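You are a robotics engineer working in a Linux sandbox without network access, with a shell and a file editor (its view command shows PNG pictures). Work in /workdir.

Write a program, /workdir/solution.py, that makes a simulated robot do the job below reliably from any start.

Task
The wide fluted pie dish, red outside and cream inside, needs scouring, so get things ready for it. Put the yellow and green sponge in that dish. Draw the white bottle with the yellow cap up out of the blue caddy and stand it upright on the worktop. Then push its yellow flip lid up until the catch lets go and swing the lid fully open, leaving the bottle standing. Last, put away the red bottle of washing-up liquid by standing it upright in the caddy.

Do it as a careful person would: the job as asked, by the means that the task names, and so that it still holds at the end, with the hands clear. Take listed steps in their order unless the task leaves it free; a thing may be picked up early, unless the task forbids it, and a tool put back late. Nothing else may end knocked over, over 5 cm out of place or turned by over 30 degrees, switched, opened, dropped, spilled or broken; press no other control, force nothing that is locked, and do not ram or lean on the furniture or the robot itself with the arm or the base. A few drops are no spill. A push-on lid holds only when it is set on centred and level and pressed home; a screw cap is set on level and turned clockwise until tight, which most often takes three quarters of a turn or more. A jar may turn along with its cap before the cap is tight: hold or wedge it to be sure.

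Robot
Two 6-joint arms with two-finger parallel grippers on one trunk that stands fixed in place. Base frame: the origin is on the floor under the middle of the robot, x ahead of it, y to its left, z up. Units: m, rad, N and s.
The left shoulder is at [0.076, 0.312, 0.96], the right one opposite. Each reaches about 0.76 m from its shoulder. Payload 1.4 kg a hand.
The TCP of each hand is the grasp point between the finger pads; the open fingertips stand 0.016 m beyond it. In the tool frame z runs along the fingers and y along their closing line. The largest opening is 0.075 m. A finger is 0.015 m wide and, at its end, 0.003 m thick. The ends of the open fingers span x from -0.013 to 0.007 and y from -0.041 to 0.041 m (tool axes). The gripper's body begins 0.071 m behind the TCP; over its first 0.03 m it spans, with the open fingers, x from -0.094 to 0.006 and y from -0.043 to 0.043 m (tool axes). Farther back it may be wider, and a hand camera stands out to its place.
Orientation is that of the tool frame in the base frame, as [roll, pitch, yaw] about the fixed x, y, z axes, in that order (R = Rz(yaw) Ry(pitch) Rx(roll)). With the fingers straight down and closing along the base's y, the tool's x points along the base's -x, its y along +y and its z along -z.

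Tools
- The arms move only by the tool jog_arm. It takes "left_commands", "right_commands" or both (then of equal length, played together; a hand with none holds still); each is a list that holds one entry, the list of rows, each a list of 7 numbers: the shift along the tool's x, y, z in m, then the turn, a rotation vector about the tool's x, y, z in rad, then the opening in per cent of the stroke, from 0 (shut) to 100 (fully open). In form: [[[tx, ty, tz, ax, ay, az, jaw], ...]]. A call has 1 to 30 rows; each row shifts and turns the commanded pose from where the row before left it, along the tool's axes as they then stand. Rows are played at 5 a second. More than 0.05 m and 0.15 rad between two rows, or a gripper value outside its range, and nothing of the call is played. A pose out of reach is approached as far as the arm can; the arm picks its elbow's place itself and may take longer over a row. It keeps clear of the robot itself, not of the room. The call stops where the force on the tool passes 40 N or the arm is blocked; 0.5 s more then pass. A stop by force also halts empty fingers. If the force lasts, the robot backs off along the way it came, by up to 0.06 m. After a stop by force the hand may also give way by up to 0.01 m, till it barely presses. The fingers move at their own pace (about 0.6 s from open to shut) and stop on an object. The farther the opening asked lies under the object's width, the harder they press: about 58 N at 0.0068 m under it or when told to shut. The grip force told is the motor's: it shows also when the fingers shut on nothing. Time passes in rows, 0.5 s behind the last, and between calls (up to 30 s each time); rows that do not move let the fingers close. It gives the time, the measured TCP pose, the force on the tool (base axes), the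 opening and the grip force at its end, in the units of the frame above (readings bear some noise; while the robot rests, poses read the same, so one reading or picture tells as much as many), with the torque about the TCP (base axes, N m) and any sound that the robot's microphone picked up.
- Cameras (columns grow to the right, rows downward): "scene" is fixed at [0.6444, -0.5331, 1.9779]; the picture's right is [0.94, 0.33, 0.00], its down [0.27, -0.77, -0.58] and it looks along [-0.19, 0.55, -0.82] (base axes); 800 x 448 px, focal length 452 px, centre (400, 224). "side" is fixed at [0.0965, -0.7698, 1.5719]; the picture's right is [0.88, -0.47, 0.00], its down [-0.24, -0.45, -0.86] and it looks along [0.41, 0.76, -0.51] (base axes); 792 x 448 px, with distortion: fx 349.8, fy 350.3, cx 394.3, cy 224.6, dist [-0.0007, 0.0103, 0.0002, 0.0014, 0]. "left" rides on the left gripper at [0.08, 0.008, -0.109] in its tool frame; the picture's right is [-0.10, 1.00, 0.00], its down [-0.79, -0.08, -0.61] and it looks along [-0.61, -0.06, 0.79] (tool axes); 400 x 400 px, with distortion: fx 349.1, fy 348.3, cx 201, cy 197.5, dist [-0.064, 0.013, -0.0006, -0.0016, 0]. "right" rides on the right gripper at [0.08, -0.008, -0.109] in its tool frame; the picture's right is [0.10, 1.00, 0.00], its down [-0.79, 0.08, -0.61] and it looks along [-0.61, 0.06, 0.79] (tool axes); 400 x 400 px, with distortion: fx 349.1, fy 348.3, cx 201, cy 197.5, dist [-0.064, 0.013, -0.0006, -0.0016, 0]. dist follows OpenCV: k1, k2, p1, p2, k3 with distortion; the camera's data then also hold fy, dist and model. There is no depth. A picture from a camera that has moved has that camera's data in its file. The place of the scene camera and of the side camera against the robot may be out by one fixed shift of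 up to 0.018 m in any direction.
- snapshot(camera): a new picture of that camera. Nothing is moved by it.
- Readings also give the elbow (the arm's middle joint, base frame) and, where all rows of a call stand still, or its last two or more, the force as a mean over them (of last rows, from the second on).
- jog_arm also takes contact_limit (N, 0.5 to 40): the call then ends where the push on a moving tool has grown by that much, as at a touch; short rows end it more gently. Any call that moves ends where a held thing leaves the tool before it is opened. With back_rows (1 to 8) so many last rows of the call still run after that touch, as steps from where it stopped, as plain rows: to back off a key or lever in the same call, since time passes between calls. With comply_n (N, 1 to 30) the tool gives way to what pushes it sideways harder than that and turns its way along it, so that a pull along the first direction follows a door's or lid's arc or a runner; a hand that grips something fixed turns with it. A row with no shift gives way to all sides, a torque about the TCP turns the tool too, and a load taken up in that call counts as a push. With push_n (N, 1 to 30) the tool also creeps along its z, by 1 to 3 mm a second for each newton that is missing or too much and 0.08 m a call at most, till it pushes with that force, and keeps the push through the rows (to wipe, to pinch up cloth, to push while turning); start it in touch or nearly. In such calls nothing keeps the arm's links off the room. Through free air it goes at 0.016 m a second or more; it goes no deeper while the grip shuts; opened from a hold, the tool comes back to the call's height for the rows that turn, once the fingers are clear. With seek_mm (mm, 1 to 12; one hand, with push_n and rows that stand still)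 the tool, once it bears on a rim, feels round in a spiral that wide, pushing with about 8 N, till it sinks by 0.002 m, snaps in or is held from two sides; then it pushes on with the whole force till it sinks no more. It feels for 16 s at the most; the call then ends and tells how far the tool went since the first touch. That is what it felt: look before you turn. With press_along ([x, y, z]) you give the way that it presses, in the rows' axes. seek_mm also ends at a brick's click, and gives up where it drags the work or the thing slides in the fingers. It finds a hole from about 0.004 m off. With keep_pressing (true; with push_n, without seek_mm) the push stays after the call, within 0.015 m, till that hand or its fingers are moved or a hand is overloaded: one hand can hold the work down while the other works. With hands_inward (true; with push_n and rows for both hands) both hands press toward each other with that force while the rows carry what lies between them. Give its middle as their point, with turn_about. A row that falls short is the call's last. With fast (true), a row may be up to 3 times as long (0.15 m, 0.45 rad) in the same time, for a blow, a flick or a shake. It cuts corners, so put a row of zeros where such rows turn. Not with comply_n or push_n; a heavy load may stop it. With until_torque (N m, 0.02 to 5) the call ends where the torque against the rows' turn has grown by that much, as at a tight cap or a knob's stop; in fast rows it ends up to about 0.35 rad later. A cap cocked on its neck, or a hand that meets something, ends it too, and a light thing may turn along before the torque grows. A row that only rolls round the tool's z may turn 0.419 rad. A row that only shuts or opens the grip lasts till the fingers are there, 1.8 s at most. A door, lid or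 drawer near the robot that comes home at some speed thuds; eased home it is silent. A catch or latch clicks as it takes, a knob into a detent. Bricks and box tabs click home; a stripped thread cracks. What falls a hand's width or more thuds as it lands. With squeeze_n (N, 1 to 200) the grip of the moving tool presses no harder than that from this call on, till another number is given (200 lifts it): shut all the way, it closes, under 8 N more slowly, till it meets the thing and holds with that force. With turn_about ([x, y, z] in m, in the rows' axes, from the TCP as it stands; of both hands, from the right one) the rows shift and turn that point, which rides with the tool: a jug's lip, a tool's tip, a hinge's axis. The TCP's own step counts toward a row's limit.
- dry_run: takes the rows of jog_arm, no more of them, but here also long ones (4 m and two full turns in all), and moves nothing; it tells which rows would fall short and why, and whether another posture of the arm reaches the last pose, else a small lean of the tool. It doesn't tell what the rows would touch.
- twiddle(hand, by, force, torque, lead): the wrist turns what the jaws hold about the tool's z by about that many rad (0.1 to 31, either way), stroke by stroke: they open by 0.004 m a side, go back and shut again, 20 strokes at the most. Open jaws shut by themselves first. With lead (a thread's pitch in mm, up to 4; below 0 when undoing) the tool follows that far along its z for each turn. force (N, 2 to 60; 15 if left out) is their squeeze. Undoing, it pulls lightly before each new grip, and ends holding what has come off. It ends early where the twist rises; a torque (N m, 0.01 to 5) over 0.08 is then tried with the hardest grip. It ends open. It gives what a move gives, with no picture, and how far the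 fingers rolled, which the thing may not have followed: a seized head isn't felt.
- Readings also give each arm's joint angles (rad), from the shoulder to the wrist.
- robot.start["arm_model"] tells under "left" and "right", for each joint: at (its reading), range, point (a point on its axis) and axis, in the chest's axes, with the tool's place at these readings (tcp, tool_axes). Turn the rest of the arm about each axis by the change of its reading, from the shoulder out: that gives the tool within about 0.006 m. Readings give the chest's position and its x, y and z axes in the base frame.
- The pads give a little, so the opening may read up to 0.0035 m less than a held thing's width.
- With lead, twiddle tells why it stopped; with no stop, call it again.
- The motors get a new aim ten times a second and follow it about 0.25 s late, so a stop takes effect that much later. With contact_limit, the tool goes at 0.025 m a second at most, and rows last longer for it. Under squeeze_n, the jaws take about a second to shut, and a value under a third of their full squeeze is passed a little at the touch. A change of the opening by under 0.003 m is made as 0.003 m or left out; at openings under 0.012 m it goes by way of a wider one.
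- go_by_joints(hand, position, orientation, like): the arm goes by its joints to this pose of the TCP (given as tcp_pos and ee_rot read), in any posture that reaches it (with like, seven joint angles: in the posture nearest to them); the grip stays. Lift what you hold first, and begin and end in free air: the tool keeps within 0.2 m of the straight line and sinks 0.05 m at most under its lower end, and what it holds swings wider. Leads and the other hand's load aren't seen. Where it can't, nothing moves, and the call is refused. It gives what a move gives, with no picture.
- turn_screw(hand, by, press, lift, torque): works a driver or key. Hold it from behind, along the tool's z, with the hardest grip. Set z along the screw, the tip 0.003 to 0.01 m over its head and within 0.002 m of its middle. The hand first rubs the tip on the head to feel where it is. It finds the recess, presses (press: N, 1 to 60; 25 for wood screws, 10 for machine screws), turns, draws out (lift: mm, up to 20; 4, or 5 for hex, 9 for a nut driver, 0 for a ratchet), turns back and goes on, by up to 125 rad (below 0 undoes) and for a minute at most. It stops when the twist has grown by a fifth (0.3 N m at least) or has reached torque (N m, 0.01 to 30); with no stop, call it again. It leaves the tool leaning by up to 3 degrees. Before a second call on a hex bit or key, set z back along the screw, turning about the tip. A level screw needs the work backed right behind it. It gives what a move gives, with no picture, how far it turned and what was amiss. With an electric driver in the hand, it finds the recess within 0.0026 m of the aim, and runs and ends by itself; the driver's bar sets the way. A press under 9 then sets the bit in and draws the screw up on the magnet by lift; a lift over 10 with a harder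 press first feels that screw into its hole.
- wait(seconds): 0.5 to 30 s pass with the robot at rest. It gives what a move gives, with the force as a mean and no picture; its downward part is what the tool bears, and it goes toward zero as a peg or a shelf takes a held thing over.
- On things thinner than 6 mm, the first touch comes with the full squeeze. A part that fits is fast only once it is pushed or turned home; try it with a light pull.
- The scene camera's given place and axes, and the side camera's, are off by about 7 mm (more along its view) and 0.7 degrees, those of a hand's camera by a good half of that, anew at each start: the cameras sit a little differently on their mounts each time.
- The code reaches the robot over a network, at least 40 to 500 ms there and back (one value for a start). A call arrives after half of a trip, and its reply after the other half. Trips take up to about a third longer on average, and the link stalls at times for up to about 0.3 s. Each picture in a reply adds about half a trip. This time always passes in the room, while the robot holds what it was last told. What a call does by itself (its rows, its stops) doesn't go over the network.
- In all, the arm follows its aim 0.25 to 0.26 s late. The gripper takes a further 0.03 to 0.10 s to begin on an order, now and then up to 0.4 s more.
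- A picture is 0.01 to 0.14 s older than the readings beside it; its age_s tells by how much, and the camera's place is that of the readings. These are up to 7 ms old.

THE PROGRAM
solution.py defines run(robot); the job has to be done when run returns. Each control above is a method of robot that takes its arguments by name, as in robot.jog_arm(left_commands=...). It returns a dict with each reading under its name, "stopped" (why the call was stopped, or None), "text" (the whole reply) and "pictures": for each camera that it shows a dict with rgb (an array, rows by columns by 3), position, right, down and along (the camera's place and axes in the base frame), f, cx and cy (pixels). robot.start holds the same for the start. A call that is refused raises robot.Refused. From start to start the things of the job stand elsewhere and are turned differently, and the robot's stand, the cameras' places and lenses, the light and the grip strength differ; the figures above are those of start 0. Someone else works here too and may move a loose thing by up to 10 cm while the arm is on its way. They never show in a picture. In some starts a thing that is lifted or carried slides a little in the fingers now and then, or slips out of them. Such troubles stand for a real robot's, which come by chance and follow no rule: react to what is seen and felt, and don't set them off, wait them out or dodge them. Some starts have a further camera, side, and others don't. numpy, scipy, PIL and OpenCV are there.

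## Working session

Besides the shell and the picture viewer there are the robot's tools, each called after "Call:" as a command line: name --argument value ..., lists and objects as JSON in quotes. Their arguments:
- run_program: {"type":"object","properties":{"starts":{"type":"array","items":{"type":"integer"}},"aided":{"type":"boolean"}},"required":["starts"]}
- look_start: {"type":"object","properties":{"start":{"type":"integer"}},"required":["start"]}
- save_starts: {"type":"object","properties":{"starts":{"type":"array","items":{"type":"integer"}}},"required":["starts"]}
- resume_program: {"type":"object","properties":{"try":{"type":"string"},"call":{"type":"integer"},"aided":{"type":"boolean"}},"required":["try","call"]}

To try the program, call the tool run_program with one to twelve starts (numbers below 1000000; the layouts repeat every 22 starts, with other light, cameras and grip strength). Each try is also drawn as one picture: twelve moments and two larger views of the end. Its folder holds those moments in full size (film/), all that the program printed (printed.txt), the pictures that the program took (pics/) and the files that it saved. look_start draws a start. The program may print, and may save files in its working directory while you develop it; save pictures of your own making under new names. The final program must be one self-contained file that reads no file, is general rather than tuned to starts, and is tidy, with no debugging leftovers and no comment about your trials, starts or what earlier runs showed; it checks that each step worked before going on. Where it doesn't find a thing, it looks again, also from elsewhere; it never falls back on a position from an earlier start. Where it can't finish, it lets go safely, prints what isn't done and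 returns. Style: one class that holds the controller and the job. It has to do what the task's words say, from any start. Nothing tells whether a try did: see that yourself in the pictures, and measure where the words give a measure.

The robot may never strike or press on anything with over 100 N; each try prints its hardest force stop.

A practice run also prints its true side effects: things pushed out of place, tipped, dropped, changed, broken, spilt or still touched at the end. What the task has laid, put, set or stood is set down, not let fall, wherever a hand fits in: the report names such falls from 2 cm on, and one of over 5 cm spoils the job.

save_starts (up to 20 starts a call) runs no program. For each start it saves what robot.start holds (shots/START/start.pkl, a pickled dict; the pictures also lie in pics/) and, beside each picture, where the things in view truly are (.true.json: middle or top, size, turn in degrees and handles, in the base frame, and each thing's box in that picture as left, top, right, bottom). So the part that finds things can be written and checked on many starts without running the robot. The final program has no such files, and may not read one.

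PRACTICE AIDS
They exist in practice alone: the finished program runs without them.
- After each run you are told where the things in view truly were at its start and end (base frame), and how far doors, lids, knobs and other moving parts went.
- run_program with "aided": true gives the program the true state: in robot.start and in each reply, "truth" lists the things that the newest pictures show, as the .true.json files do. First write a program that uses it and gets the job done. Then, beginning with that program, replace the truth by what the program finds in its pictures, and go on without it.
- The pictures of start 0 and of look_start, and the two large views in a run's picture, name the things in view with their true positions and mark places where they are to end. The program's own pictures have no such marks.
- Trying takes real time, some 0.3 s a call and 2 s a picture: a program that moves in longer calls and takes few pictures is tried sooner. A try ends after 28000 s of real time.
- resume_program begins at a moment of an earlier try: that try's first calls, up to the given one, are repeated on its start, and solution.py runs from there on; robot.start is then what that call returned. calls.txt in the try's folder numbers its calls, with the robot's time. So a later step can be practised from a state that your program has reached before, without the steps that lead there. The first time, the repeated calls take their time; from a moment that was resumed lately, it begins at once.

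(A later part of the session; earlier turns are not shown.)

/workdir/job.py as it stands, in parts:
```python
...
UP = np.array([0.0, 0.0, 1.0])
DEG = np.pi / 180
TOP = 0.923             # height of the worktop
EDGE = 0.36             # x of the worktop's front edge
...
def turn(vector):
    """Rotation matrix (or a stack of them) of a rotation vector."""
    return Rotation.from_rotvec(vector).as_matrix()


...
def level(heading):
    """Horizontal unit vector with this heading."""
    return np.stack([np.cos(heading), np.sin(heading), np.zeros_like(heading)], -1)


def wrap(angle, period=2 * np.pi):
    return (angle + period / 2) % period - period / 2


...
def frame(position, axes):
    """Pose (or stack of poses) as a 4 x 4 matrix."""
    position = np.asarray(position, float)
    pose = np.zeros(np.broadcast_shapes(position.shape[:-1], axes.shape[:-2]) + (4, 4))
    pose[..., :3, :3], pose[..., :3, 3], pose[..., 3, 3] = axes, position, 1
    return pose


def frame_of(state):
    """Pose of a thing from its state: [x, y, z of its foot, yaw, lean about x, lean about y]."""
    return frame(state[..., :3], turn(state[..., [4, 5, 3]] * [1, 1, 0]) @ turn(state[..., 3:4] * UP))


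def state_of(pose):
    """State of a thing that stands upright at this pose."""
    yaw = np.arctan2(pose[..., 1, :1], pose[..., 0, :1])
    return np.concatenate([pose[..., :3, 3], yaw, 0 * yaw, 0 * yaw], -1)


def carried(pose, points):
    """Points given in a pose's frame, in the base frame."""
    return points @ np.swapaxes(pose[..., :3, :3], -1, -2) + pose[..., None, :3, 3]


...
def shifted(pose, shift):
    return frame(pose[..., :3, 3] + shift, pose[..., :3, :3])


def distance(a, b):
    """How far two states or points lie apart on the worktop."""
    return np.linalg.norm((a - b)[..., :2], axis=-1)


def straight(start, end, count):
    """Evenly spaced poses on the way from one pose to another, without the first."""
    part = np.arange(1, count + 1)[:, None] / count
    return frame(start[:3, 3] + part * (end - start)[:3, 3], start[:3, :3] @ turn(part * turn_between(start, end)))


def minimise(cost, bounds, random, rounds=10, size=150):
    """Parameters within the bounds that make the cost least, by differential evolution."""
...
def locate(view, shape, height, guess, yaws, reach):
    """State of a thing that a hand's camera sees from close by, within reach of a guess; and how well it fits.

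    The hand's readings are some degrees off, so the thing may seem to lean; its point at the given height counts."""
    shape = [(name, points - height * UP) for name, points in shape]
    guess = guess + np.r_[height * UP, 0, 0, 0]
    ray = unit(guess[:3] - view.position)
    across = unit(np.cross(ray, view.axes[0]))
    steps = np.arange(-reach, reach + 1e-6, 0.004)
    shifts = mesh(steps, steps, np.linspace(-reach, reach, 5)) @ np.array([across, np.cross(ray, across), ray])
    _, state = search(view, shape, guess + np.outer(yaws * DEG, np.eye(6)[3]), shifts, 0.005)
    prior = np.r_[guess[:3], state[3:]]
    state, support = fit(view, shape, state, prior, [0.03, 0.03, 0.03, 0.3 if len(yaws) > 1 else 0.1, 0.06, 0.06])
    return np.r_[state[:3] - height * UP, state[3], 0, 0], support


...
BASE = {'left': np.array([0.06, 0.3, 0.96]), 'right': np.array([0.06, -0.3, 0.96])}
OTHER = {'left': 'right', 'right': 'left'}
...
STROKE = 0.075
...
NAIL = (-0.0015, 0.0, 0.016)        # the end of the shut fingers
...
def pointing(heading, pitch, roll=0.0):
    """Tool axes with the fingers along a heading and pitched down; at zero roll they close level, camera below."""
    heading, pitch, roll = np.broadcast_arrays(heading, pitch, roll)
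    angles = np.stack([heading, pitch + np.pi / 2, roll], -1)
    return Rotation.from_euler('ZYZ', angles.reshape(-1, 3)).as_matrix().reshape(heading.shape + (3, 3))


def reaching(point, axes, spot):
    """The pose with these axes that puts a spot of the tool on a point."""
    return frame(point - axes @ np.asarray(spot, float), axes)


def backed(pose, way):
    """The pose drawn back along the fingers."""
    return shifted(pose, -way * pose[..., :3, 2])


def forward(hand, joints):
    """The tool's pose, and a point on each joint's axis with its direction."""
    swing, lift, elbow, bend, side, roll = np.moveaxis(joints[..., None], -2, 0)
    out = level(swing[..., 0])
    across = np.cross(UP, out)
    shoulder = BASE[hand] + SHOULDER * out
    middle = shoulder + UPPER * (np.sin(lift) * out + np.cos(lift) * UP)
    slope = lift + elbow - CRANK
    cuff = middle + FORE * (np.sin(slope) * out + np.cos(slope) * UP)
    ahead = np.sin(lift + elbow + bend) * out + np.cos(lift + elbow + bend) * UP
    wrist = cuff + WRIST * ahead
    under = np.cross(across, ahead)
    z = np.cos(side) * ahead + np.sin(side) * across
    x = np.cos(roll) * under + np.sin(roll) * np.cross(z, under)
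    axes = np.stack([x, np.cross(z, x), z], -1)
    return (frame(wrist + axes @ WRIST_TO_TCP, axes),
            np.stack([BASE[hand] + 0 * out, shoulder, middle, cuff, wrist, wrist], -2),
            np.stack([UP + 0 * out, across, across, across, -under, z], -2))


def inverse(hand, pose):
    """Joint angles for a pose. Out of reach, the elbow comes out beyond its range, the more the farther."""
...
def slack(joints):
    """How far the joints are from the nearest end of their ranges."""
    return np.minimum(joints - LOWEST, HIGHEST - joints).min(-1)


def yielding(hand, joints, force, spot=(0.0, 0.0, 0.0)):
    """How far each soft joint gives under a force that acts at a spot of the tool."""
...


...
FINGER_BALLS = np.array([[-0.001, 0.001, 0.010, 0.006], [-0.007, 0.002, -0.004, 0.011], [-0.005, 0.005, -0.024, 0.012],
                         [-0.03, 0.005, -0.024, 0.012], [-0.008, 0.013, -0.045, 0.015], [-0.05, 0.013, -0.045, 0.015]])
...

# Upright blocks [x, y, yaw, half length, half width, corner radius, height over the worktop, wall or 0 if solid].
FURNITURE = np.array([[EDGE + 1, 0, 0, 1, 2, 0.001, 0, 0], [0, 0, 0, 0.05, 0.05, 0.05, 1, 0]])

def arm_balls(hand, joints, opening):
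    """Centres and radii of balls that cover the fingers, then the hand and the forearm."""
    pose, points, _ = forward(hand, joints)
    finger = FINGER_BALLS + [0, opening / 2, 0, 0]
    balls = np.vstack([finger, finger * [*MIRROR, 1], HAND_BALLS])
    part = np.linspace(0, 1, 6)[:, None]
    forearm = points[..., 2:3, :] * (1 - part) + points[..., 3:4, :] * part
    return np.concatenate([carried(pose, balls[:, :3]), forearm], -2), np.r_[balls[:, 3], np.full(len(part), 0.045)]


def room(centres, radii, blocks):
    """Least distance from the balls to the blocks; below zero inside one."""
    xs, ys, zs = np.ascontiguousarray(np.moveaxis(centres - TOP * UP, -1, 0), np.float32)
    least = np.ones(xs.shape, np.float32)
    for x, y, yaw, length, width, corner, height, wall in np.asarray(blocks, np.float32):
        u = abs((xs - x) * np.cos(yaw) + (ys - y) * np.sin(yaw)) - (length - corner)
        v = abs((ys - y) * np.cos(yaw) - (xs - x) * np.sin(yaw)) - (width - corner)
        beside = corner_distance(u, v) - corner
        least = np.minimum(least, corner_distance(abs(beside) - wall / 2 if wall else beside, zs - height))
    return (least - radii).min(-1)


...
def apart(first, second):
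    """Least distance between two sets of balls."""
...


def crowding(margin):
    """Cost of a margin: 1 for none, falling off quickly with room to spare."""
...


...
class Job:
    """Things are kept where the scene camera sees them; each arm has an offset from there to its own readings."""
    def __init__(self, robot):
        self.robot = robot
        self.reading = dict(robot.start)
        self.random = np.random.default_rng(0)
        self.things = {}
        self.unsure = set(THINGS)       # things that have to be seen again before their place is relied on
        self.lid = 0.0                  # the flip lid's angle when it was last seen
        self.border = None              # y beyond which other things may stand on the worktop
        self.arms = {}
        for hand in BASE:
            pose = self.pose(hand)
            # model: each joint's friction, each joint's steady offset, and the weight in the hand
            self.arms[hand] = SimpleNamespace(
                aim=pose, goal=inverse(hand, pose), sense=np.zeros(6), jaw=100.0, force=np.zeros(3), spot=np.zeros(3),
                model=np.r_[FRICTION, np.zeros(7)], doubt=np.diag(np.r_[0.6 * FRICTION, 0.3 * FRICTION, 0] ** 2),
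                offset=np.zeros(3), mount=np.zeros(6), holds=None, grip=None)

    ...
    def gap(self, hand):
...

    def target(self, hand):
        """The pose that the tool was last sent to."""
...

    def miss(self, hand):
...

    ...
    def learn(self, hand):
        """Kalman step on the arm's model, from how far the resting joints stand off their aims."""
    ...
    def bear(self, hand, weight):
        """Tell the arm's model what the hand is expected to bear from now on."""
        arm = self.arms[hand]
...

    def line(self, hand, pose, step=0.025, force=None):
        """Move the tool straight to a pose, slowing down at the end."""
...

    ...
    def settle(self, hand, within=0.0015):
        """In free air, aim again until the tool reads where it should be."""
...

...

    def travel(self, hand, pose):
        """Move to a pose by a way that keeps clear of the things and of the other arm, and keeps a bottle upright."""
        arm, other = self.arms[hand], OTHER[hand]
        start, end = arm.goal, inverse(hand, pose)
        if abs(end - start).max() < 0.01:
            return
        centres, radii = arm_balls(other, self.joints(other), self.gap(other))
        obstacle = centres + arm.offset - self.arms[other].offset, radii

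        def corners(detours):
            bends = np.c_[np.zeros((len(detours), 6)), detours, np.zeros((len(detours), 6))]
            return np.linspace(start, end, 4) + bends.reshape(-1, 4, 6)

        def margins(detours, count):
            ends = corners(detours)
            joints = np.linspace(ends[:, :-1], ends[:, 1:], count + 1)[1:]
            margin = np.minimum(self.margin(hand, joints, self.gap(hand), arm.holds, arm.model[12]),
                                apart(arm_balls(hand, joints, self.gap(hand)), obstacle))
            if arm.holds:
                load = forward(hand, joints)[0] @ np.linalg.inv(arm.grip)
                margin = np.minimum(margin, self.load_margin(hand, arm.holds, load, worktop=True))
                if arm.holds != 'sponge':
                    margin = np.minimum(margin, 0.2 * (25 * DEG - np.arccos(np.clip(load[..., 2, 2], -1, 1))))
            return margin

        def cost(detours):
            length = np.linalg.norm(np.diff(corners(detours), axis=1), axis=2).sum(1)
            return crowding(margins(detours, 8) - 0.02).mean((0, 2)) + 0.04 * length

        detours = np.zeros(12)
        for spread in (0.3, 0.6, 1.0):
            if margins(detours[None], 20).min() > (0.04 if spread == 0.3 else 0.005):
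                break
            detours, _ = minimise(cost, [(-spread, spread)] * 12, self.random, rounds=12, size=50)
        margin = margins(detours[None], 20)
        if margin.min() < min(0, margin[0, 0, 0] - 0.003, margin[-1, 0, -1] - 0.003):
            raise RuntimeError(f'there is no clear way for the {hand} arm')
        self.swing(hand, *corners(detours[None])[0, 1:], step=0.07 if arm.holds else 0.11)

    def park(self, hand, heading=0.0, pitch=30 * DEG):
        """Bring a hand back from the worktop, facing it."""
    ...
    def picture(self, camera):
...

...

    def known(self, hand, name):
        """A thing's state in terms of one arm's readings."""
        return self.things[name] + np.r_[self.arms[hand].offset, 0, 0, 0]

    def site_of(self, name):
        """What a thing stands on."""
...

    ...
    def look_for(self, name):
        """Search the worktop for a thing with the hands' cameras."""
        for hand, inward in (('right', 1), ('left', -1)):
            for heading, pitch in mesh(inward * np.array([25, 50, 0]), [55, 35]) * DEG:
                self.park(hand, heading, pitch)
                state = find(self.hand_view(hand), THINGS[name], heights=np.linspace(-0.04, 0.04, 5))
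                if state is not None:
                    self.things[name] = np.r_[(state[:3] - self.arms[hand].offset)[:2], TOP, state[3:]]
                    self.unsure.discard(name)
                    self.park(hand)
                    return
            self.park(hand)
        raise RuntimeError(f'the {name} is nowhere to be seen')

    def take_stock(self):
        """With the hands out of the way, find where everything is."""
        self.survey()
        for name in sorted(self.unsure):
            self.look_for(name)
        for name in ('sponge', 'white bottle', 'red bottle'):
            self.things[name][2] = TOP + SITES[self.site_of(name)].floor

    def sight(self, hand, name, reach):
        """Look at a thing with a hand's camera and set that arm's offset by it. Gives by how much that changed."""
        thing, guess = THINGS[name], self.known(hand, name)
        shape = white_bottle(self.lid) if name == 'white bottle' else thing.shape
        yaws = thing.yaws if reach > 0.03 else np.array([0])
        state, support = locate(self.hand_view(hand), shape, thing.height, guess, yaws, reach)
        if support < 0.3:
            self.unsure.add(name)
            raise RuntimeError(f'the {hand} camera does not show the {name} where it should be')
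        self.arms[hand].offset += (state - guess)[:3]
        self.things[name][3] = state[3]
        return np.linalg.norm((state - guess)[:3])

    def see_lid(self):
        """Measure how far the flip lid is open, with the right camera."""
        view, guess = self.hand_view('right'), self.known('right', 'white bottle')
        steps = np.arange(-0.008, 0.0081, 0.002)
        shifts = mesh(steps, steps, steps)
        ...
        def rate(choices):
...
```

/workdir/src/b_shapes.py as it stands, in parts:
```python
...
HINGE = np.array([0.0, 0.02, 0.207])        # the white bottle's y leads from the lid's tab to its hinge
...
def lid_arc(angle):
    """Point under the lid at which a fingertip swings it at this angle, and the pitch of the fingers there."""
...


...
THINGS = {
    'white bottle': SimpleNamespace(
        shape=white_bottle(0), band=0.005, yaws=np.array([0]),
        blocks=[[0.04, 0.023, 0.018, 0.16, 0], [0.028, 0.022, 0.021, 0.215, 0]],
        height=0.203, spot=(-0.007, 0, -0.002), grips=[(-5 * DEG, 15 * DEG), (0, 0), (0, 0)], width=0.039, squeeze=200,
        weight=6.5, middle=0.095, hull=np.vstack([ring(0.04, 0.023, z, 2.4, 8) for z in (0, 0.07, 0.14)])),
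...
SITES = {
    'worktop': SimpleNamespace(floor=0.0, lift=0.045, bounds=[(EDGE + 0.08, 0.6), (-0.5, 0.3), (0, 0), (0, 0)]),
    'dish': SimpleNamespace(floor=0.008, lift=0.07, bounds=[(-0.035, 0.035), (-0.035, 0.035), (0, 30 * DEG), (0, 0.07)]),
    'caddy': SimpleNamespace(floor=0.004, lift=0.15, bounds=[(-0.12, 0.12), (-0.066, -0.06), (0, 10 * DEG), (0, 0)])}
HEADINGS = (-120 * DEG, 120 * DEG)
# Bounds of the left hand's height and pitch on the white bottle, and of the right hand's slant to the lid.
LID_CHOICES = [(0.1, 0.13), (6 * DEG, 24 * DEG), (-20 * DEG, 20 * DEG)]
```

View /workdir/view/p.png

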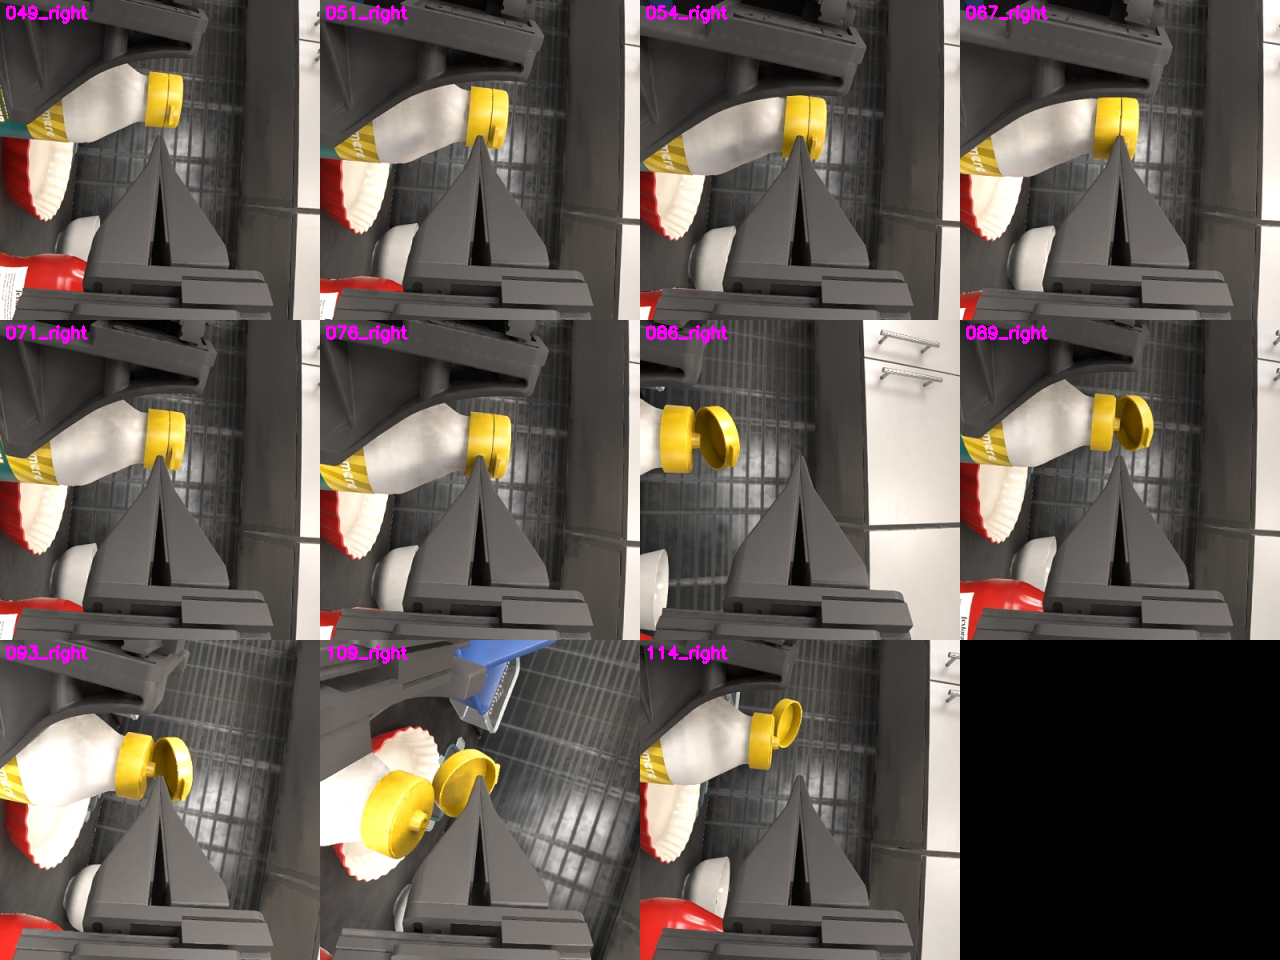

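```bash
cd /workdir && python3 - <<'E'
s=open('src/e_room.py').read()
a=s.index('# Upright blocks'); b=s.index('def arm_balls')
s=s[:a]+'''# A block is a state with [half length, half width, corner radius, height over the worktop, wall or 0 if solid].
FURNITURE = [(np.array([EDGE + 1, 0, 0, 0]), [1, 2, 0.001, 0, 0]), (np.zeros(4), [0.05, 0.05, 0.05, 1, 0])]


'''+s[b:]
s=s.replace('''    for x, y, yaw, length, width, corner, height, wall in np.asarray(blocks, np.float32):
''','''    for state, (length, width, corner, height, wall) in blocks:
        x, y, yaw = (state[..., i, None].astype(np.float32) for i in (0, 1, 3))
''')
open('src/e_room.py','w').write(s)
s=open('src/b_shapes.py').read()
s=s.replace("LID_CHOICES = [(0.1, 0.13), (6 * DEG, 24 * DEG), (-20 * DEG, 20 * DEG)]","LID_CHOICES = [(0.09, 0.115), (10 * DEG, 26 * DEG), (-20 * DEG, 20 * DEG)]")
open('src/b_shapes.py','w').write(s)
s=open('src/c_vision.py').read()
s=s.replace("return np.r_[state[:3] - height * UP, state[3], 0, 0], support","return np.r_[state[:3] - height * UP, guess[3] + wrap(state[3] - guess[3], np.pi), 0, 0], support")
open('src/c_vision.py','w').write(s)
s=open('src/z1_motion.py').read()
a=s.index('    def travel(')
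s=s[:a]+'''    def travel(self, hand, pose):
        """Move to a pose by a way that keeps clear of the things and of the other arm, and keeps a bottle upright."""
        arm, other = self.arms[hand], OTHER[hand]
        start, end = arm.goal, inverse(hand, pose)
        blocks, opening = self.blocks(hand, self.things, arm.holds), self.gap(hand)
        centres, radii = arm_balls(other, self.joints(other), self.gap(other))
        other_arm = centres + arm.offset - self.arms[other].offset, radii

        def corners(detours):
            return np.linspace(start, end, 4) + np.pad(detours.reshape(-1, 2, 6), ((0, 0), (1, 1), (0, 0)))

        def margins(detours, count):
            joints = np.linspace(corners(detours)[:, :-1], corners(detours)[:, 1:], count + 1)[1:]
            found = [self.margin(hand, joints, opening, blocks, arm.model[12]),
                     apart(arm_balls(hand, joints, opening), other_arm)]
            if arm.holds:
                load = forward(hand, joints)[0] @ np.linalg.inv(arm.grip)
                found.append(self.load_margin(hand, arm.holds, load, blocks + FURNITURE))
                if arm.holds != 'sponge':
                    found.append(0.2 * (25 * DEG - np.arccos(np.clip(load[..., 2, 2], -1, 1))))
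            return np.min(found, 0)

        def cost(detours):
            length = np.linalg.norm(np.diff(corners(detours), axis=1), axis=2).sum(1)
            return crowding(margins(detours, 8) - 0.02).mean((0, 2)) + 0.1 * length

        detours = np.zeros((1, 12))
        for enough, spread in ((0.04, 0.3), (0.01, 0.6), (0.003, 1.0)):
            if margins(detours, 20).min() < enough:
                found, least = minimise(cost, [(-spread, spread)] * 12, self.random, rounds=16, size=50)
                detours = found[None] if least < cost(detours)[0] else detours
        margin = margins(detours, 20)
        if margin.min() < min(0, margin[0, 0, 0] - 0.003, margin[-1, 0, -1] - 0.003):
            raise RuntimeError(f'there is no clear way for the {hand} arm')
        self.swing(hand, *corners(detours)[0, 1:], step=0.07 if arm.holds else 0.11)

    def park(self, hand):
        if abs(self.arms[hand].goal - inverse(hand, resting(hand))).max() > 0.01:
            self.travel(hand, resting(hand))

'''
s=s.replace("holds=None, grip=None)","seen=None, holds=None, grip=None)")
s=s.replace("        self.arms = {}\n","        self.registered = False\n        self.arms = {}\n")
open('src/z1_motion.py','w').write(s)
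s=open('src/d_arm.py').read()
s=s.replace('''def forward(''','''def resting(hand, heading=0.0, pitch=30 * DEG):
    """A pose in front of the worktop, facing it."""
    return frame(BASE[hand] + 0.22 * level(heading) + 0.22 * UP, pointing(heading, pitch))


def forward(''',1)
open('src/d_arm.py','w').write(s)
s=open('src/z2_look.py').read()
s=s.replace("self.park(hand, heading, pitch)","self.travel(hand, resting(hand, heading, pitch))")
s=s.replace('''        for name in ('sponge', 'white bottle', 'red bottle'):
            self.things[name][2] = TOP + SITES[self.site_of(name)].floor
''','''        for name in ('sponge', 'white bottle', 'red bottle'):
            self.things[name][2] = TOP + SITES[self.site_of(name)].floor
        if self.border is None:
            self.border = min(state[1] for state in self.things.values()) - 0.14
        for arm in self.arms.values():
            if arm.seen:
                name, state = arm.seen
                arm.offset, arm.seen = (state - self.things[name])[:3], None

    def register(self):
        """Tie the scene camera to the arms by a look at the red bottle from above, where nothing is in the way."""
        cap = self.things['red bottle'][:3] + THINGS['red bottle'].height * UP
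        heading = np.arctan2(*(cap - BASE['right'])[[1, 0]])
        self.travel('right', reaching(cap, pointing(heading, 45 * DEG), (-0.02, 0, 0.12)))
        self.sight('right', 'red bottle', 0.08)
        self.park('right')
        self.take_stock()
        self.arms['left'].offset = self.arms['right'].offset * [1, 1, 0]
        self.registered = True
''')
s=s.replace('''        thing, guess = THINGS[name], self.known(hand, name)
''','''        arm, thing, guess = self.arms[hand], THINGS[name], self.known(hand, name)
''')
s=s.replace('''            self.unsure.add(name)
            raise''','''            self.unsure.add(name)
            arm.seen = None
            raise''')
s=s.replace('''        self.arms[hand].offset += (state - guess)[:3]
''','''        arm.offset, arm.seen = arm.offset + (state - guess)[:3], (name, state)
''')
s=s.replace('''    def known(self, hand, name):
        """A thing's state in terms of one arm's readings."""
        return self.things[name] + np.r_[self.arms[hand].offset, 0, 0, 0]
''','''    def shift(self, hand):
        """What to add to a state to have it in terms of one arm's readings."""
        return np.r_[self.arms[hand].offset, 0, 0, 0]

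    def known(self, hand, name):
        return self.things[name] + self.shift(hand)
''')
open('src/z2_look.py','w').write(s)
E
cat > src/f_grips.py <<'E'
# ---------------------------------------------------------------- grips; all of these take stacks of choices as well

def grip_on(name, state, choice):
    """The tool's pose on a thing, for a choice of [heading, pitch, tilt, way off its middle]."""
    (heading, pitch, tilt, off), thing = choice.T, THINGS[name]
    if name == 'sponge':
        heading = heading - wrap(heading - state[..., 3], np.pi)
    point = state[..., :3] + (thing.height + 0.02 * abs(tilt))[..., None] * UP - off[..., None] * level(heading)
    return reaching(point, turn(tilt[..., None] * level(heading)) @ pointing(heading, pitch), thing.spot)


def held_as(name, state, choice):
    """The tool's pose in the frame of the thing it holds; the pads take out the tilt as they shut."""
    return np.linalg.inv(frame_of(state)) @ grip_on(name, state, choice * [1, 1, 0, 1])


def landing(name, site, origin, grip, choice):
    """A held thing's poses over a site and on it, for a choice of [x, y, lean, way short, the hand's heading]."""
    x, y, lean, short, heading = choice.T
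    yaw = origin[..., 3]
    foot = origin[..., :3] + x[..., None] * level(yaw) + y[..., None] * level(yaw + np.pi / 2) + SITES[site].floor * UP
    upright = turn((heading - np.arctan2(-grip[..., 0, 1], grip[..., 1, 1]))[..., None] * UP)
    leaning = frame(foot + 0.045 * np.sin(lean)[..., None] * UP, turn(lean[..., None] * level(heading - np.pi / 2)) @ upright)
    hover = shifted(leaning, SITES[site].lift * UP - short[..., None] * level(heading))
    return hover, leaning if name == 'sponge' else frame(foot, upright)


def holding(state, choice):
    """The left hand's pose on the white bottle's body, for a choice within LID_CHOICES."""
    height, pitch, _ = choice.T
    return frame_of(state) @ reaching(height[..., None] * UP, pointing(0.0, pitch), (0, 0, 0.008))


def touching(state, choice, point, pitch=0.0):
    """The right hand's pose, flat on its side, with the end of its shut fingers at a point of the white bottle."""
    return frame_of(state) @ reaching(np.array(point), pointing(np.pi / 2 + choice.T[2], pitch, np.pi / 2), NAIL)


E
cat > src/z3_plan.py <<'E'
    # ---- planning; a world maps the things' names to their states, or to stacks of states that they may come to have

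    def blocks(self, hand, world, without=None):
        """What an arm has to keep clear of on the worktop."""
        found = [(state, block) for name, state in world.items() if name != without for block in THINGS[name].blocks]
        if self.border is not None:
            found.append((np.array([EDGE + 1, self.border - 1, 0, 0, 0, 0]), [0.97, 1, 0.001, 0.09, 0]))
        if self.lid and without != 'white bottle':
            lid = frame_of(world['white bottle']) @ frame(1.7 * HINGE, np.eye(3))
            found.append((state_of(lid), [0.02, 0.02, 0.02, 0.24, 0]))
        return [(state + self.shift(hand), block) for state, block in found]

    def margin(self, hand, joints, opening, blocks, weight=0.0, first=0):
        """How clear the arm is of the blocks, of its joints' ends and, from its first ball on, of the furniture."""
        centres, radii = arm_balls(hand, joints, opening)
        centres = centres - self.arms[hand].offset * UP
        aims = joints - yielding(hand, joints, -weight * UP) if weight else joints
        return np.min([room(centres, radii, blocks), 0.15 * slack(aims),
                       room(centres[..., first:, :], radii[first:], FURNITURE)], 0)

    def load_margin(self, hand, name, poses, blocks):
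        return room(carried(poses, THINGS[name].hull) - self.arms[hand].offset * UP, 0.0, blocks)

    def handling_margins(self, hand, name, blocks, pose, laden):
        """Margins of the open hand on its way to or from a pose on a thing, and of poses in which it carries that."""
        thing, empty = THINGS[name], np.stack([backed(pose, way) for way in (0, 0.045, 0.1)])
        return [*self.margin(hand, inverse(hand, empty), STROKE, blocks, 0, 2 * len(FINGER_BALLS)),
                *self.margin(hand, inverse(hand, laden), thing.width, blocks, thing.weight, 2 * len(FINGER_BALLS))]

    def lid_margins(self, world, choice):
        left, right = (world['white bottle'] + self.shift(hand) for hand in ('left', 'right'))
        holds = inverse('left', np.stack([backed(holding(left, choice), way) for way in (0, 0.045, 0.1)]))
        touches = [([0, -0.085, 0.21], 0.0), ([0, -0.02, 0.26], 0.0), lid_arc(0.0), lid_arc(165 * DEG)]
        flips = inverse('right', np.stack([touching(right, choice, *touch) for touch in touches]))
        centres, radii = arm_balls('left', holds[0], STROKE)
        return [*self.margin('left', holds, STROKE, self.blocks('left', world, 'white bottle')),
                *self.margin('right', flips, 0.0, self.blocks('right', world, 'white bottle')),
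                *apart(arm_balls('right', flips, 0.0), (centres + (right - left)[..., None, :3], radii))]

    def origin(self, hand, world, site):
        return world.get(site, np.array([0, 0, TOP, 0, 0, 0])) + self.shift(hand)

    def rate_legs(self, legs, choices):
        """Margins and dislike of choices for carrying things leg by leg; a leg is (thing, hand, site)."""
        world, sites, margins, dislike = dict(self.things), {}, [], 0
        for (name, hand, site), choice in zip(legs, np.split(choices, len(legs), 1)):
            state, blocks, grip = world[name] + self.shift(hand), self.blocks(hand, world, name), self.arms[hand].grip
            if sites or self.arms[hand].holds != name:
                pose, lift = grip_on(name, state, choice[:, :4]), SITES[sites.get(name, self.site_of(name))].lift
                laden = np.stack([shifted(pose, part * lift * UP) for part in (0.5, 1)])
                margins += self.handling_margins(hand, name, blocks, pose, laden)
                grip = held_as(name, state, choice[:, :4])
            hover, end = landing(name, site, self.origin(hand, world, site), grip, choice[:, 4:])
            descent = np.linspace(hover, end, 4)
            margins += self.handling_margins(hand, name, blocks, end @ grip, descent @ grip)
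            margins += [*self.load_margin(hand, name, descent, blocks)]
            world[name], sites[name] = state_of(end) - self.shift(hand), site
            if site == 'worktop':
                margins.append(self.load_margin(hand, name, end, [(at, [*block[:4], 0]) for at, block in blocks]) - 0.02)
                if name == 'white bottle':
                    margins += self.lid_margins(world, np.tile(np.mean(LID_CHOICES, 1), (len(choice), 1)))
            _, _, tilt, off, x, y, lean, short, _ = choice.T
            dislike = dislike + (tilt / 0.35) ** 2 + (off / 0.05) ** 2 + (lean / 0.7) ** 2 + short
            if site == 'dish':
                dislike = dislike + (x * x + y * y) / 0.06 ** 2
        return margins, dislike

    def choose(self, rate, bounds):
        """The choice with the most room and the least dislike, with its cost and its least margin."""
        def cost(choices):
            margins, dislike = rate(choices)
            return crowding(np.array(margins)).sum(0) + dislike

        choice, least = minimise(cost, bounds, self.random, rounds=2 * len(bounds) + 4)
        return SimpleNamespace(choice=choice, cost=least, margin=np.min(rate(choice[None])[0]))

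    def plan(self, *legs):
        bounds = [bound for name, _, site in legs for bound in [HEADINGS, *THINGS[name].grips, *SITES[site].bounds, HEADINGS]]
        plan = self.choose(lambda choices: self.rate_legs(legs, choices), bounds)
        plan.legs = legs
        return plan

    def best_plan(self, name, site, aside=()):
        """Plan to bring a thing to a site: straight, or else after setting it or another thing down elsewhere."""
        plans = [self.plan((name, hand, site)) for hand in BASE]
        if max(plan.margin for plan in plans) < 0.012:
            plans += [self.plan((first, hand, 'worktop'), (name, then, site))
                      for first in (name, *aside) for hand in BASE for then in BASE]
        plan = min(plans, key=lambda plan: plan.cost + 0.7 * len(plan.legs))
        if plan.margin < 0:
            raise RuntimeError(f'there is no room to move the {name}')
        return plan

E
cat > src/z4_steps.py <<'E'
    # ---- handling

    def close_in(self, hand, name, pose_on):
        """Bring the open hand to a pose on a thing, which pose_on gives from its state, looking again on the way."""
        self.travel(hand, backed(pose_on(self.known(hand, name)), 0.1))
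        if self.sight(hand, name, 0.06) > 0.03:
            raise RuntimeError(f'the {name} is not where it was expected')
        for _ in range(3):
            self.line(hand, backed(pose_on(self.known(hand, name)), 0.045))
            self.settle(hand)
            if self.sight(hand, name, 0.025) < 0.006:
                break
        self.line(hand, pose_on(self.known(hand, name)), 0.012, np.zeros(3))
        if np.linalg.norm(self.miss(hand)[:2]) > 0.012:
            raise RuntimeError(f'the {hand} hand does not get to the {name}')
        self.arms[hand].seen = None

    def shut_on(self, hand, name, width):
        self.unsure.add(name)
        self.jaws(hand, 0, THINGS[name].squeeze)
        if abs(self.gap(hand) - width) > 0.3 * width:
            raise RuntimeError(f'the {hand} hand has missed the {name}')

    def pick_up(self, plan):
        name, hand, _ = plan.legs[0]
        arm, thing, choice = self.arms[hand], THINGS[name], plan.choice[:4]
        if name == 'sponge':
            choice[0] -= wrap(choice[0] - self.things[name][3], np.pi)
        self.close_in(hand, name, lambda state: grip_on(name, state, choice))
        self.shut_on(hand, name, thing.width)
        arm.holds, arm.grip = name, held_as(name, self.known(hand, name), choice)
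        arm.spot = carried(np.linalg.inv(arm.grip), thing.middle * UP[None])[0]
        start = self.target(hand)
        self.line(hand, shifted(start, 0.025 * UP), 0.005, -thing.weight * UP)
        self.bear(hand, thing.weight)
        self.learn(hand)
        self.line(hand, shifted(start, SITES[self.site_of(name)].lift * UP), 0.015)

    def set_down(self, legs):
        """Carry what is held to the first leg's site and stand it there."""
        name, hand, site = legs[0]
        arm = self.arms[hand]
        self.survey(0.02)
        for _ in range(3):
            plan = self.plan(*legs)
            if plan.margin < -0.003:
                raise RuntimeError(f'there is no room to set the {name} down')
            hover, end = landing(name, site, self.origin(hand, self.things, site), arm.grip, plan.choice[4:9])
            self.travel(hand, hover @ arm.grip)
            if not self.survey(0.02):
                break
        self.settle(hand, 0.004)
        for pose in (straight(hover, end, 3)[0], shifted(end, 0.02 * UP)):
            self.line(hand, pose @ arm.grip, 0.012, arm.force)
            if self.miss(hand)[2] > 0.025:
                self.line(hand, hover @ arm.grip, 0.015, arm.force)
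                raise RuntimeError(f'the {name} has met something on its way down')
        self.line(hand, shifted(end @ arm.grip, -0.015 * UP), 0.006, 0.6 * arm.force)
        self.line(hand, shifted(self.target(hand), self.miss(hand) * UP), 0.006, np.zeros(3))
        self.things[name] = state_of(end) - self.shift(hand)
        self.let_go(hand)

    def let_go(self, hand):
        """Open the hand, draw it back and park it."""
        arm = self.arms[hand]
        arm.holds = arm.grip = None
        self.bear(hand, 0.0)
        self.jaws(hand, STROKE)
        if slack(inverse(hand, backed(self.target(hand), 0.09))) > 0 and self.target(hand)[0, 3] > EDGE - 0.04:
            self.line(hand, backed(self.target(hand), 0.09), 0.015)
        self.park(hand)

    def bring(self, name, site, aside=()):
        """Take a thing one leg further on its way to a site."""
        if not any(arm.holds for arm in self.arms.values()):
            plan = self.best_plan(name, site, aside)
            self.legs = plan.legs
            self.pick_up(plan)
        self.set_down(self.legs)

    # ---- the flip lid

    def open_lid(self):
        """Hold the white bottle with the left hand, and pop its lid and swing it open with the right fingertips."""
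        name = 'white bottle'
        plan = self.choose(lambda choices: (self.lid_margins(self.things, choices), choices[:, 2] ** 2), LID_CHOICES)
        if plan.margin < 0.003:
            return self.bring(name, 'worktop')

        def touch(*point_and_pitch):
            return touching(self.known('right', name), plan.choice, *point_and_pitch)

        self.close_in('left', name, lambda state: holding(state, plan.choice))
        self.shut_on('left', name, 0.046)
        self.jaws('right', 0)
        self.arms['right'].spot = np.array(NAIL)
        self.travel('right', touch([0, -0.085, 0.21]))
        self.sight('right', name, 0.05)
        for _ in range(6):
            self.line('right', touch([0, -0.05, 0.21]))
            self.see_lid()
            if self.lid > 135 * DEG:
                break
            self.things[name][3] = np.arctan2(-self.pose('left')[0, 1], self.pose('left')[1, 1])
            if self.lid < 15 * DEG:
                self.pop_lid(touch)
            else:
                self.swing_lid(touch)
        self.line('right', touch([0, -0.085, 0.22]))
        self.arms['right'].seen = None
        self.park('right')
        self.jaws('right', STROKE)
        self.let_go('left')

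    def pop_lid(self, touch):
        """Set the fingertips against the collar under the tab and push up, harder and harder, until they come free."""
        for _ in range(3):
            self.line('right', touch([0, -0.033, 0.199]), 0.012)
            self.settle('right', 0.001)
            if self.sight('right', 'white bottle', 0.012) < 0.002:
                break
        ahead = self.target('right')[:3, 2]
        self.line('right', touch([0, -0.019, 0.199]), 0.005, -1.5 * ahead)
        goals = [inverse('right', touch([0, -0.018, 0.204]))] * 3
        for push in (2, 4, 5.5, 7, 8.5, 10, 12):
            self.play('right', goals, -push * UP - (1.5 + 0.2 * push) * ahead)
            if self.miss('right')[2] > 0.015:
                break
        self.arms['right'].goal = self.joints('right')
        self.line('right', shifted(self.pose('right'), -0.035 * ahead), force=np.zeros(3))

    def swing_lid(self, touch):
        """Reach under the raised lid and follow its arc to a little past its stop."""
        self.sight('right', 'white bottle', 0.012)
        point, pitch = lid_arc(max(self.lid - 25 * DEG, 8 * DEG))
        self.line('right', touch(point - [0, 0.012, 0], pitch), 0.01)
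        angles = np.linspace(max(self.lid - 25 * DEG, 8 * DEG), 165 * DEG, 18)
        self.play('right', [inverse('right', touch(*lid_arc(angle))) for angle in angles], np.zeros(3))
        self.line('right', touch([0, 0.01, 0.255], 25 * DEG), 0.012)
        self.line('right', touch([0, -0.04, 0.24]))

    # ---- the job

    def get_ready(self):
        calibrated = {hand: self.calibrate(hand, self.robot.start['pictures'][hand]) for hand in BASE}
        for hand in BASE:
            self.line(hand, frame([EDGE - 0.09, self.pose(hand)[1, 3], 1.0], pointing(0.0, 80 * DEG)))
            if not calibrated[hand]:
                self.swing(hand, inverse(hand, resting(hand)), inverse(hand, shifted(resting(hand, pitch=-10 * DEG), [0.04, 0, 0.12])))
                self.calibrate(hand, self.picture(hand))
            self.swing(hand, inverse(hand, resting(hand)))

    def recover(self):
        """After a mishap, keep what is still held; clear the other hands out of the way."""
        for hand in ('right', 'left'):
            arm = self.arms[hand]
            if arm.holds and self.gap(hand) > 0.4 * THINGS[arm.holds].width:
                self.line(hand, shifted(self.target(hand), 0.02 * UP))
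            else:
                self.let_go(hand)

    def steps_left(self):
        """The steps that are not known to be done, each with its action."""
        known = not self.unsure - {arm.holds for arm in self.arms.values()} and len(self.things) == len(THINGS)
        sites = {name: self.site_of(name) for name in THINGS if name not in self.unsure} if known else {}
        steps = [('put the sponge in the dish', lambda: self.bring('sponge', 'dish', ['red bottle']),
                  sites.get('sponge') == 'dish' and distance(self.things['sponge'], self.things['dish']) < 0.065),
                 ('stand the white bottle on the worktop', lambda: self.bring('white bottle', 'worktop'),
                  sites.get('white bottle') == 'worktop'),
                 ('open the flip lid', self.open_lid, self.lid > 135 * DEG),
                 ('stand the red bottle in the caddy', lambda: self.bring('red bottle', 'caddy'),
                  sites.get('red bottle') == 'caddy')]
        return [(text, action) for text, action, done in steps if not done]

    def run(self):
        self.get_ready()
        mishap = False
        for _ in range(24):
            try:
                if mishap:
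                    mishap = False
                    self.recover()
                if not any(arm.holds for arm in self.arms.values()):
                    self.take_stock()
                if not self.registered:
                    self.register()
                steps = self.steps_left()
                if not steps:
                    print('The job is done.')
                    return
                print('Next:', steps[0][0])
                steps[0][1]()
            except (RuntimeError, self.robot.Refused) as trouble:
                print('Trouble:', trouble)
                mishap = True
        for text, _ in self.steps_left():
            print('Not done:', text)


def run(robot):
    Job(robot).run()
E
python3 tools/build.py
cat > tools/mock3.py <<'E'
from dims import *
import job
KEY=dict(white='white bottle',red='red bottle')
class R:
    class Refused(Exception): pass
class M(Job):
    def __init__(s,i,T=None,verbose=False):
        st,T0=load(i); r=R(); r.start=st; super().__init__(r); s.W={KEY.get(k,k):v.copy() for k,v in (T or T0).items()}; s.rows=0; s.calls=0; s.pics=0; s.tl=0.; s.verbose=verbose; s.worst=[]; s.out=[]
    def calibrate(s,h,p): return True
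    def jog(s,h,rows,**o): s.rows+=len(rows); s.calls+=1
    def play(s,h,goals,force=None):
        goals=np.atleast_2d(goals); a=s.arms[h]
        if slack(goals).min()<-0.02: raise RuntimeError('out of reach')
        s.rows+=len(goals)+1; s.calls+=1; a.goal=goals[-1]; P=forward(h,a.goal)[0]; a.aim=P
        if force is not None and force[2]<-6.9: P=shifted(P,0.05*UP); s.tl=31*DEG
        s.reading[h+'_tcp_pos']=P[:3,3]; s.reading[h+'_ee_rot']=Rotation.from_matrix(P[:3,:3]).as_euler('xyz')
        if a.holds: s.W[a.holds]=state_of(P@np.linalg.inv(a.grip))
    def jaws(s,h,o,squeeze=200): s.reading[h+'_finger_gap']=o; s.calls+=1; s.rows+=3
    def shut_on(s,h,n,w): s.unsure.add(n); s.reading[h+'_finger_gap']=w
    def survey(s,least=0):
        s.pics+=1; held={a.holds for a in s.arms.values()}
        for n in s.W:
            s.things[n]=s.W[n].copy()
            if n not in held: s.unsure.discard(n)
        return set()
    def sight(s,*a): s.pics+=1; return 0
    def see_lid(s): s.pics+=1; s.lid=s.tl
    def swing_lid(s,t): super().swing_lid(t); s.tl=150*DEG
    def swing(s,h,*p,**k):
        a=s.arms[h]; c=np.array([a.goal,*p]); q=np.linspace(c[:-1],c[1:],30)
        if s.things:
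            b=s.blocks(h,s.things,a.holds); m=s.margin(h,q,s.gap(h),b,a.model[12]).min()
            if a.holds: m=min(m,s.load_margin(h,a.holds,forward(h,q)[0]@np.linalg.inv(a.grip),b).min())
            s.out.append(f"{m*1e3:.0f}")
        super().swing(h,*p,**k)
    def best_plan(s,*a):
        p=super().best_plan(*a); s.out.append('|'+'+'.join(f'{n[0]}{h[0].upper()}{t[0]}' for n,h,t in p.legs)+f'({p.margin*1e3:.0f})'); return p
    def open_lid(s): s.out.append('|lid'); super().open_lid()
def go(i,T=None):
    m=M(i,T); t=time.time()
    job.print=lambda *a:m.out.append('\n     !!'+' '.join(map(str,a))) if a[0] not in('Next:','The job is done.') else 0
    m.run(); print(i,f'{time.time()-t:.0f}s rows {m.rows} calls {m.calls} pics {m.pics}',*m.out,flush=True)
if __name__=='__main__':
    for i in range(int(sys.argv[1]),int(sys.argv[2])): go(i)
E
export OMP_NUM_THREADS=1; (python3 tools/mock3.py 0 11 > /tmp/a.txt 2>&1 & python3 tools/mock3.py 11 22 > /tmp/b.txt 2>&1; wait; cat /tmp/a.txt /tmp/b.txt | cut -c1-220 | head -120)
```

```text
0 9s rows 548 calls 70 pics 27 33 33 |sRd(21) 21 27 34 |wLw(24) 63 31 53 |lid 28 61 62 27 |rRc(27) 53 19 58
1 9s rows 536 calls 70 pics 27 30 30 |sRd(14) 19 38 7 |wLw(27) 64 31 54 |lid 29 60 63 27 |rLc(34) 55 33 63
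2 19s rows 609 calls 83 pics 32 27 27 |rRw+sRd(25) 50 57 53 |sRd(26) 53 45 27 |wLw(25) 64 31 51 |lid 36 56 61 37 |rRc(20) 73 19 61
3 18s rows 596 calls 83 pics 32 26 26 |rLw+sRd(23) 73 66 59 |sRd(24) 59 41 21 |wLw(29) 64 31 51 |lid 56 56 57 47 |rLc(29) 73 30 51
4 8s rows 537 calls 70 pics 27 29 29 |sRd(11) 16 32 21 |wLw(21) 63 31 54 |lid 26 63 63 26 |rLc(33) 56 34 49
5 17s rows 602 calls 83 pics 32 28 28 |rRw+sRd(25) 73 78 60 |sRd(25) 51 46 26 |wLw(27) 64 31 48 |lid 44 56 60 46 |rLc(24) 57 25 43
6 7s rows 527 calls 70 pics 27 35 35 |sRd(22) 58 34 20 |wLw(25) 63 31 51 |lid 35 58 61 34 |rRc(25) 60 28 54
7 10s rows 624 calls 82 pics 33 34 34 |sRd(21) 27 34 
     !!Trouble: out of reach 5 
     !!Trouble: out of reach 5 
     !!Trouble: out of reach 4 20 |wLw(29) 64 31 53 |lid 47 56 57 47 |rRc(22) 73 32 60
8 17s rows 520 calls 70 pics 27 29 29 |sRd(20) 40 24 42 |wLw(7) 64 31 53 |lid 25 42 44 23 |rRc(30) 70 18 49
9 8s rows 528 calls 70 pics 27 34 34 |sRd(25) 60 45 24 |wLw(22) 63 31 47 |lid 42 59 61 46 |rRc(30) 73 34 58
10 17s rows 610 calls 83 pics 32 29 29 |rRw+sRd(23) 72 52 61 |sRd(23) 44 42 21 |wLw(26) 64 31 52 |lid 43 56 60 45 |rLc(23) 50 23 61
11 9s rows 541 calls 70 pics 27 35 35 |sRd(19) 19 35 27 |wLw(24) 64 31 48 |lid 37 56 61 39 |rRc(30) 73 34 61
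12 9s rows 521 calls 70 pics 27 32 32 |sRd(25) 55 34 25 |wLw(24) 63 31 53 |lid 30 60 61 30 |rRc(23) 44 13 51
13 8s rows 517 calls 70 pics 27 33 33 |sRd(14) 59 36 12 |wLw(28) 64 31 53 |lid 29 58 59 28 |rRc(29) 67 18 56
14 18s rows 609 calls 83 pics 32 22 22 |rRw+sRd(25) 62 58 59 |sRd(25) 60 36 25 |wLw(22) 63 31 48 |lid 41 58 59 40 |rLc(22) 63 31 63
15 8s rows 530 calls 70 pics 27 34 34 |sRd(26) 27 44 28 |wRw(26) 52 31 50 |lid 27 57 57 26 |rRc(34) 71 33 63
16 17s rows 530 calls 70 pics 27 34 34 |sRd(15) 57 37 16 |wLw(11) 64 31 48 |lid 24 60 42 24 |rRc(32) 73 12 60
17 7s rows 529 calls 70 pics 27 31 31 |sRd(17) 56 28 15 |wLw(21) 63 31 51 |lid 28 58 62 26 |rRc(31) 73 30 61
18 17s rows 588 calls 83 pics 32 30 30 |rRw+sRd(25) 73 43 56 |sRd(25) 52 45 26 |wLw(29) 64 31 54 |lid 49 56 57 47 |rLc(33) 66 34 62
19 19s rows 626 calls 83 pics 32 34 34 |rRw+sRd(27) 54 37 59 |sRd(27) 32 34 32 |wLw(21) 63 31 50 |lid 43 58 60 47 |rLc(28) 44 28 50
20 13s rows 482 calls 69 pics 29 30 30 |sLd(14) 53 31 
     !!Trouble: out of reach 5 
     !!Trouble: out of reach -1 
     !!Trouble: out of reach 2 
     !!Trouble: out of reach -3 
     !!Trouble: out of reach 1 
     !!Trouble: out of reach 7 
     !!Trouble: out of reach 3 
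     !!Trouble: out of reach -1 
     !!Trouble: out of reach 4 
     !!Trouble: out of reach 5 
     !!Trouble: out of reach 3 
     !!Trouble: out of reach 
     !!Trouble: out of reach 
     !!Trouble: out of reach 
     !!Trouble: out of reach 
     !!Trouble: out of reach 
     !!Trouble: out of reach 
     !!Trouble: out of reach 
     !!Trouble: out of reach 
     !!Trouble: out of reach 
     !!Trouble: out of reach 
     !!Trouble: out of reach 
     !!Trouble: out of reach 
     !!Trouble: out of reach 
     !!Not done: put the sponge in the dish 
     !!Not done: stand the white bottle on the worktop 
     !!Not done: open the flip lid 
     !!Not done: stand the red bottle in the caddy
21 9s rows 525 calls 70 pics 27 33 33 |sRd(28) 34 28 40 |wLw(23) 63 31 54 |lid 37 59 62 34 |rRc(30) 73 20 61
```

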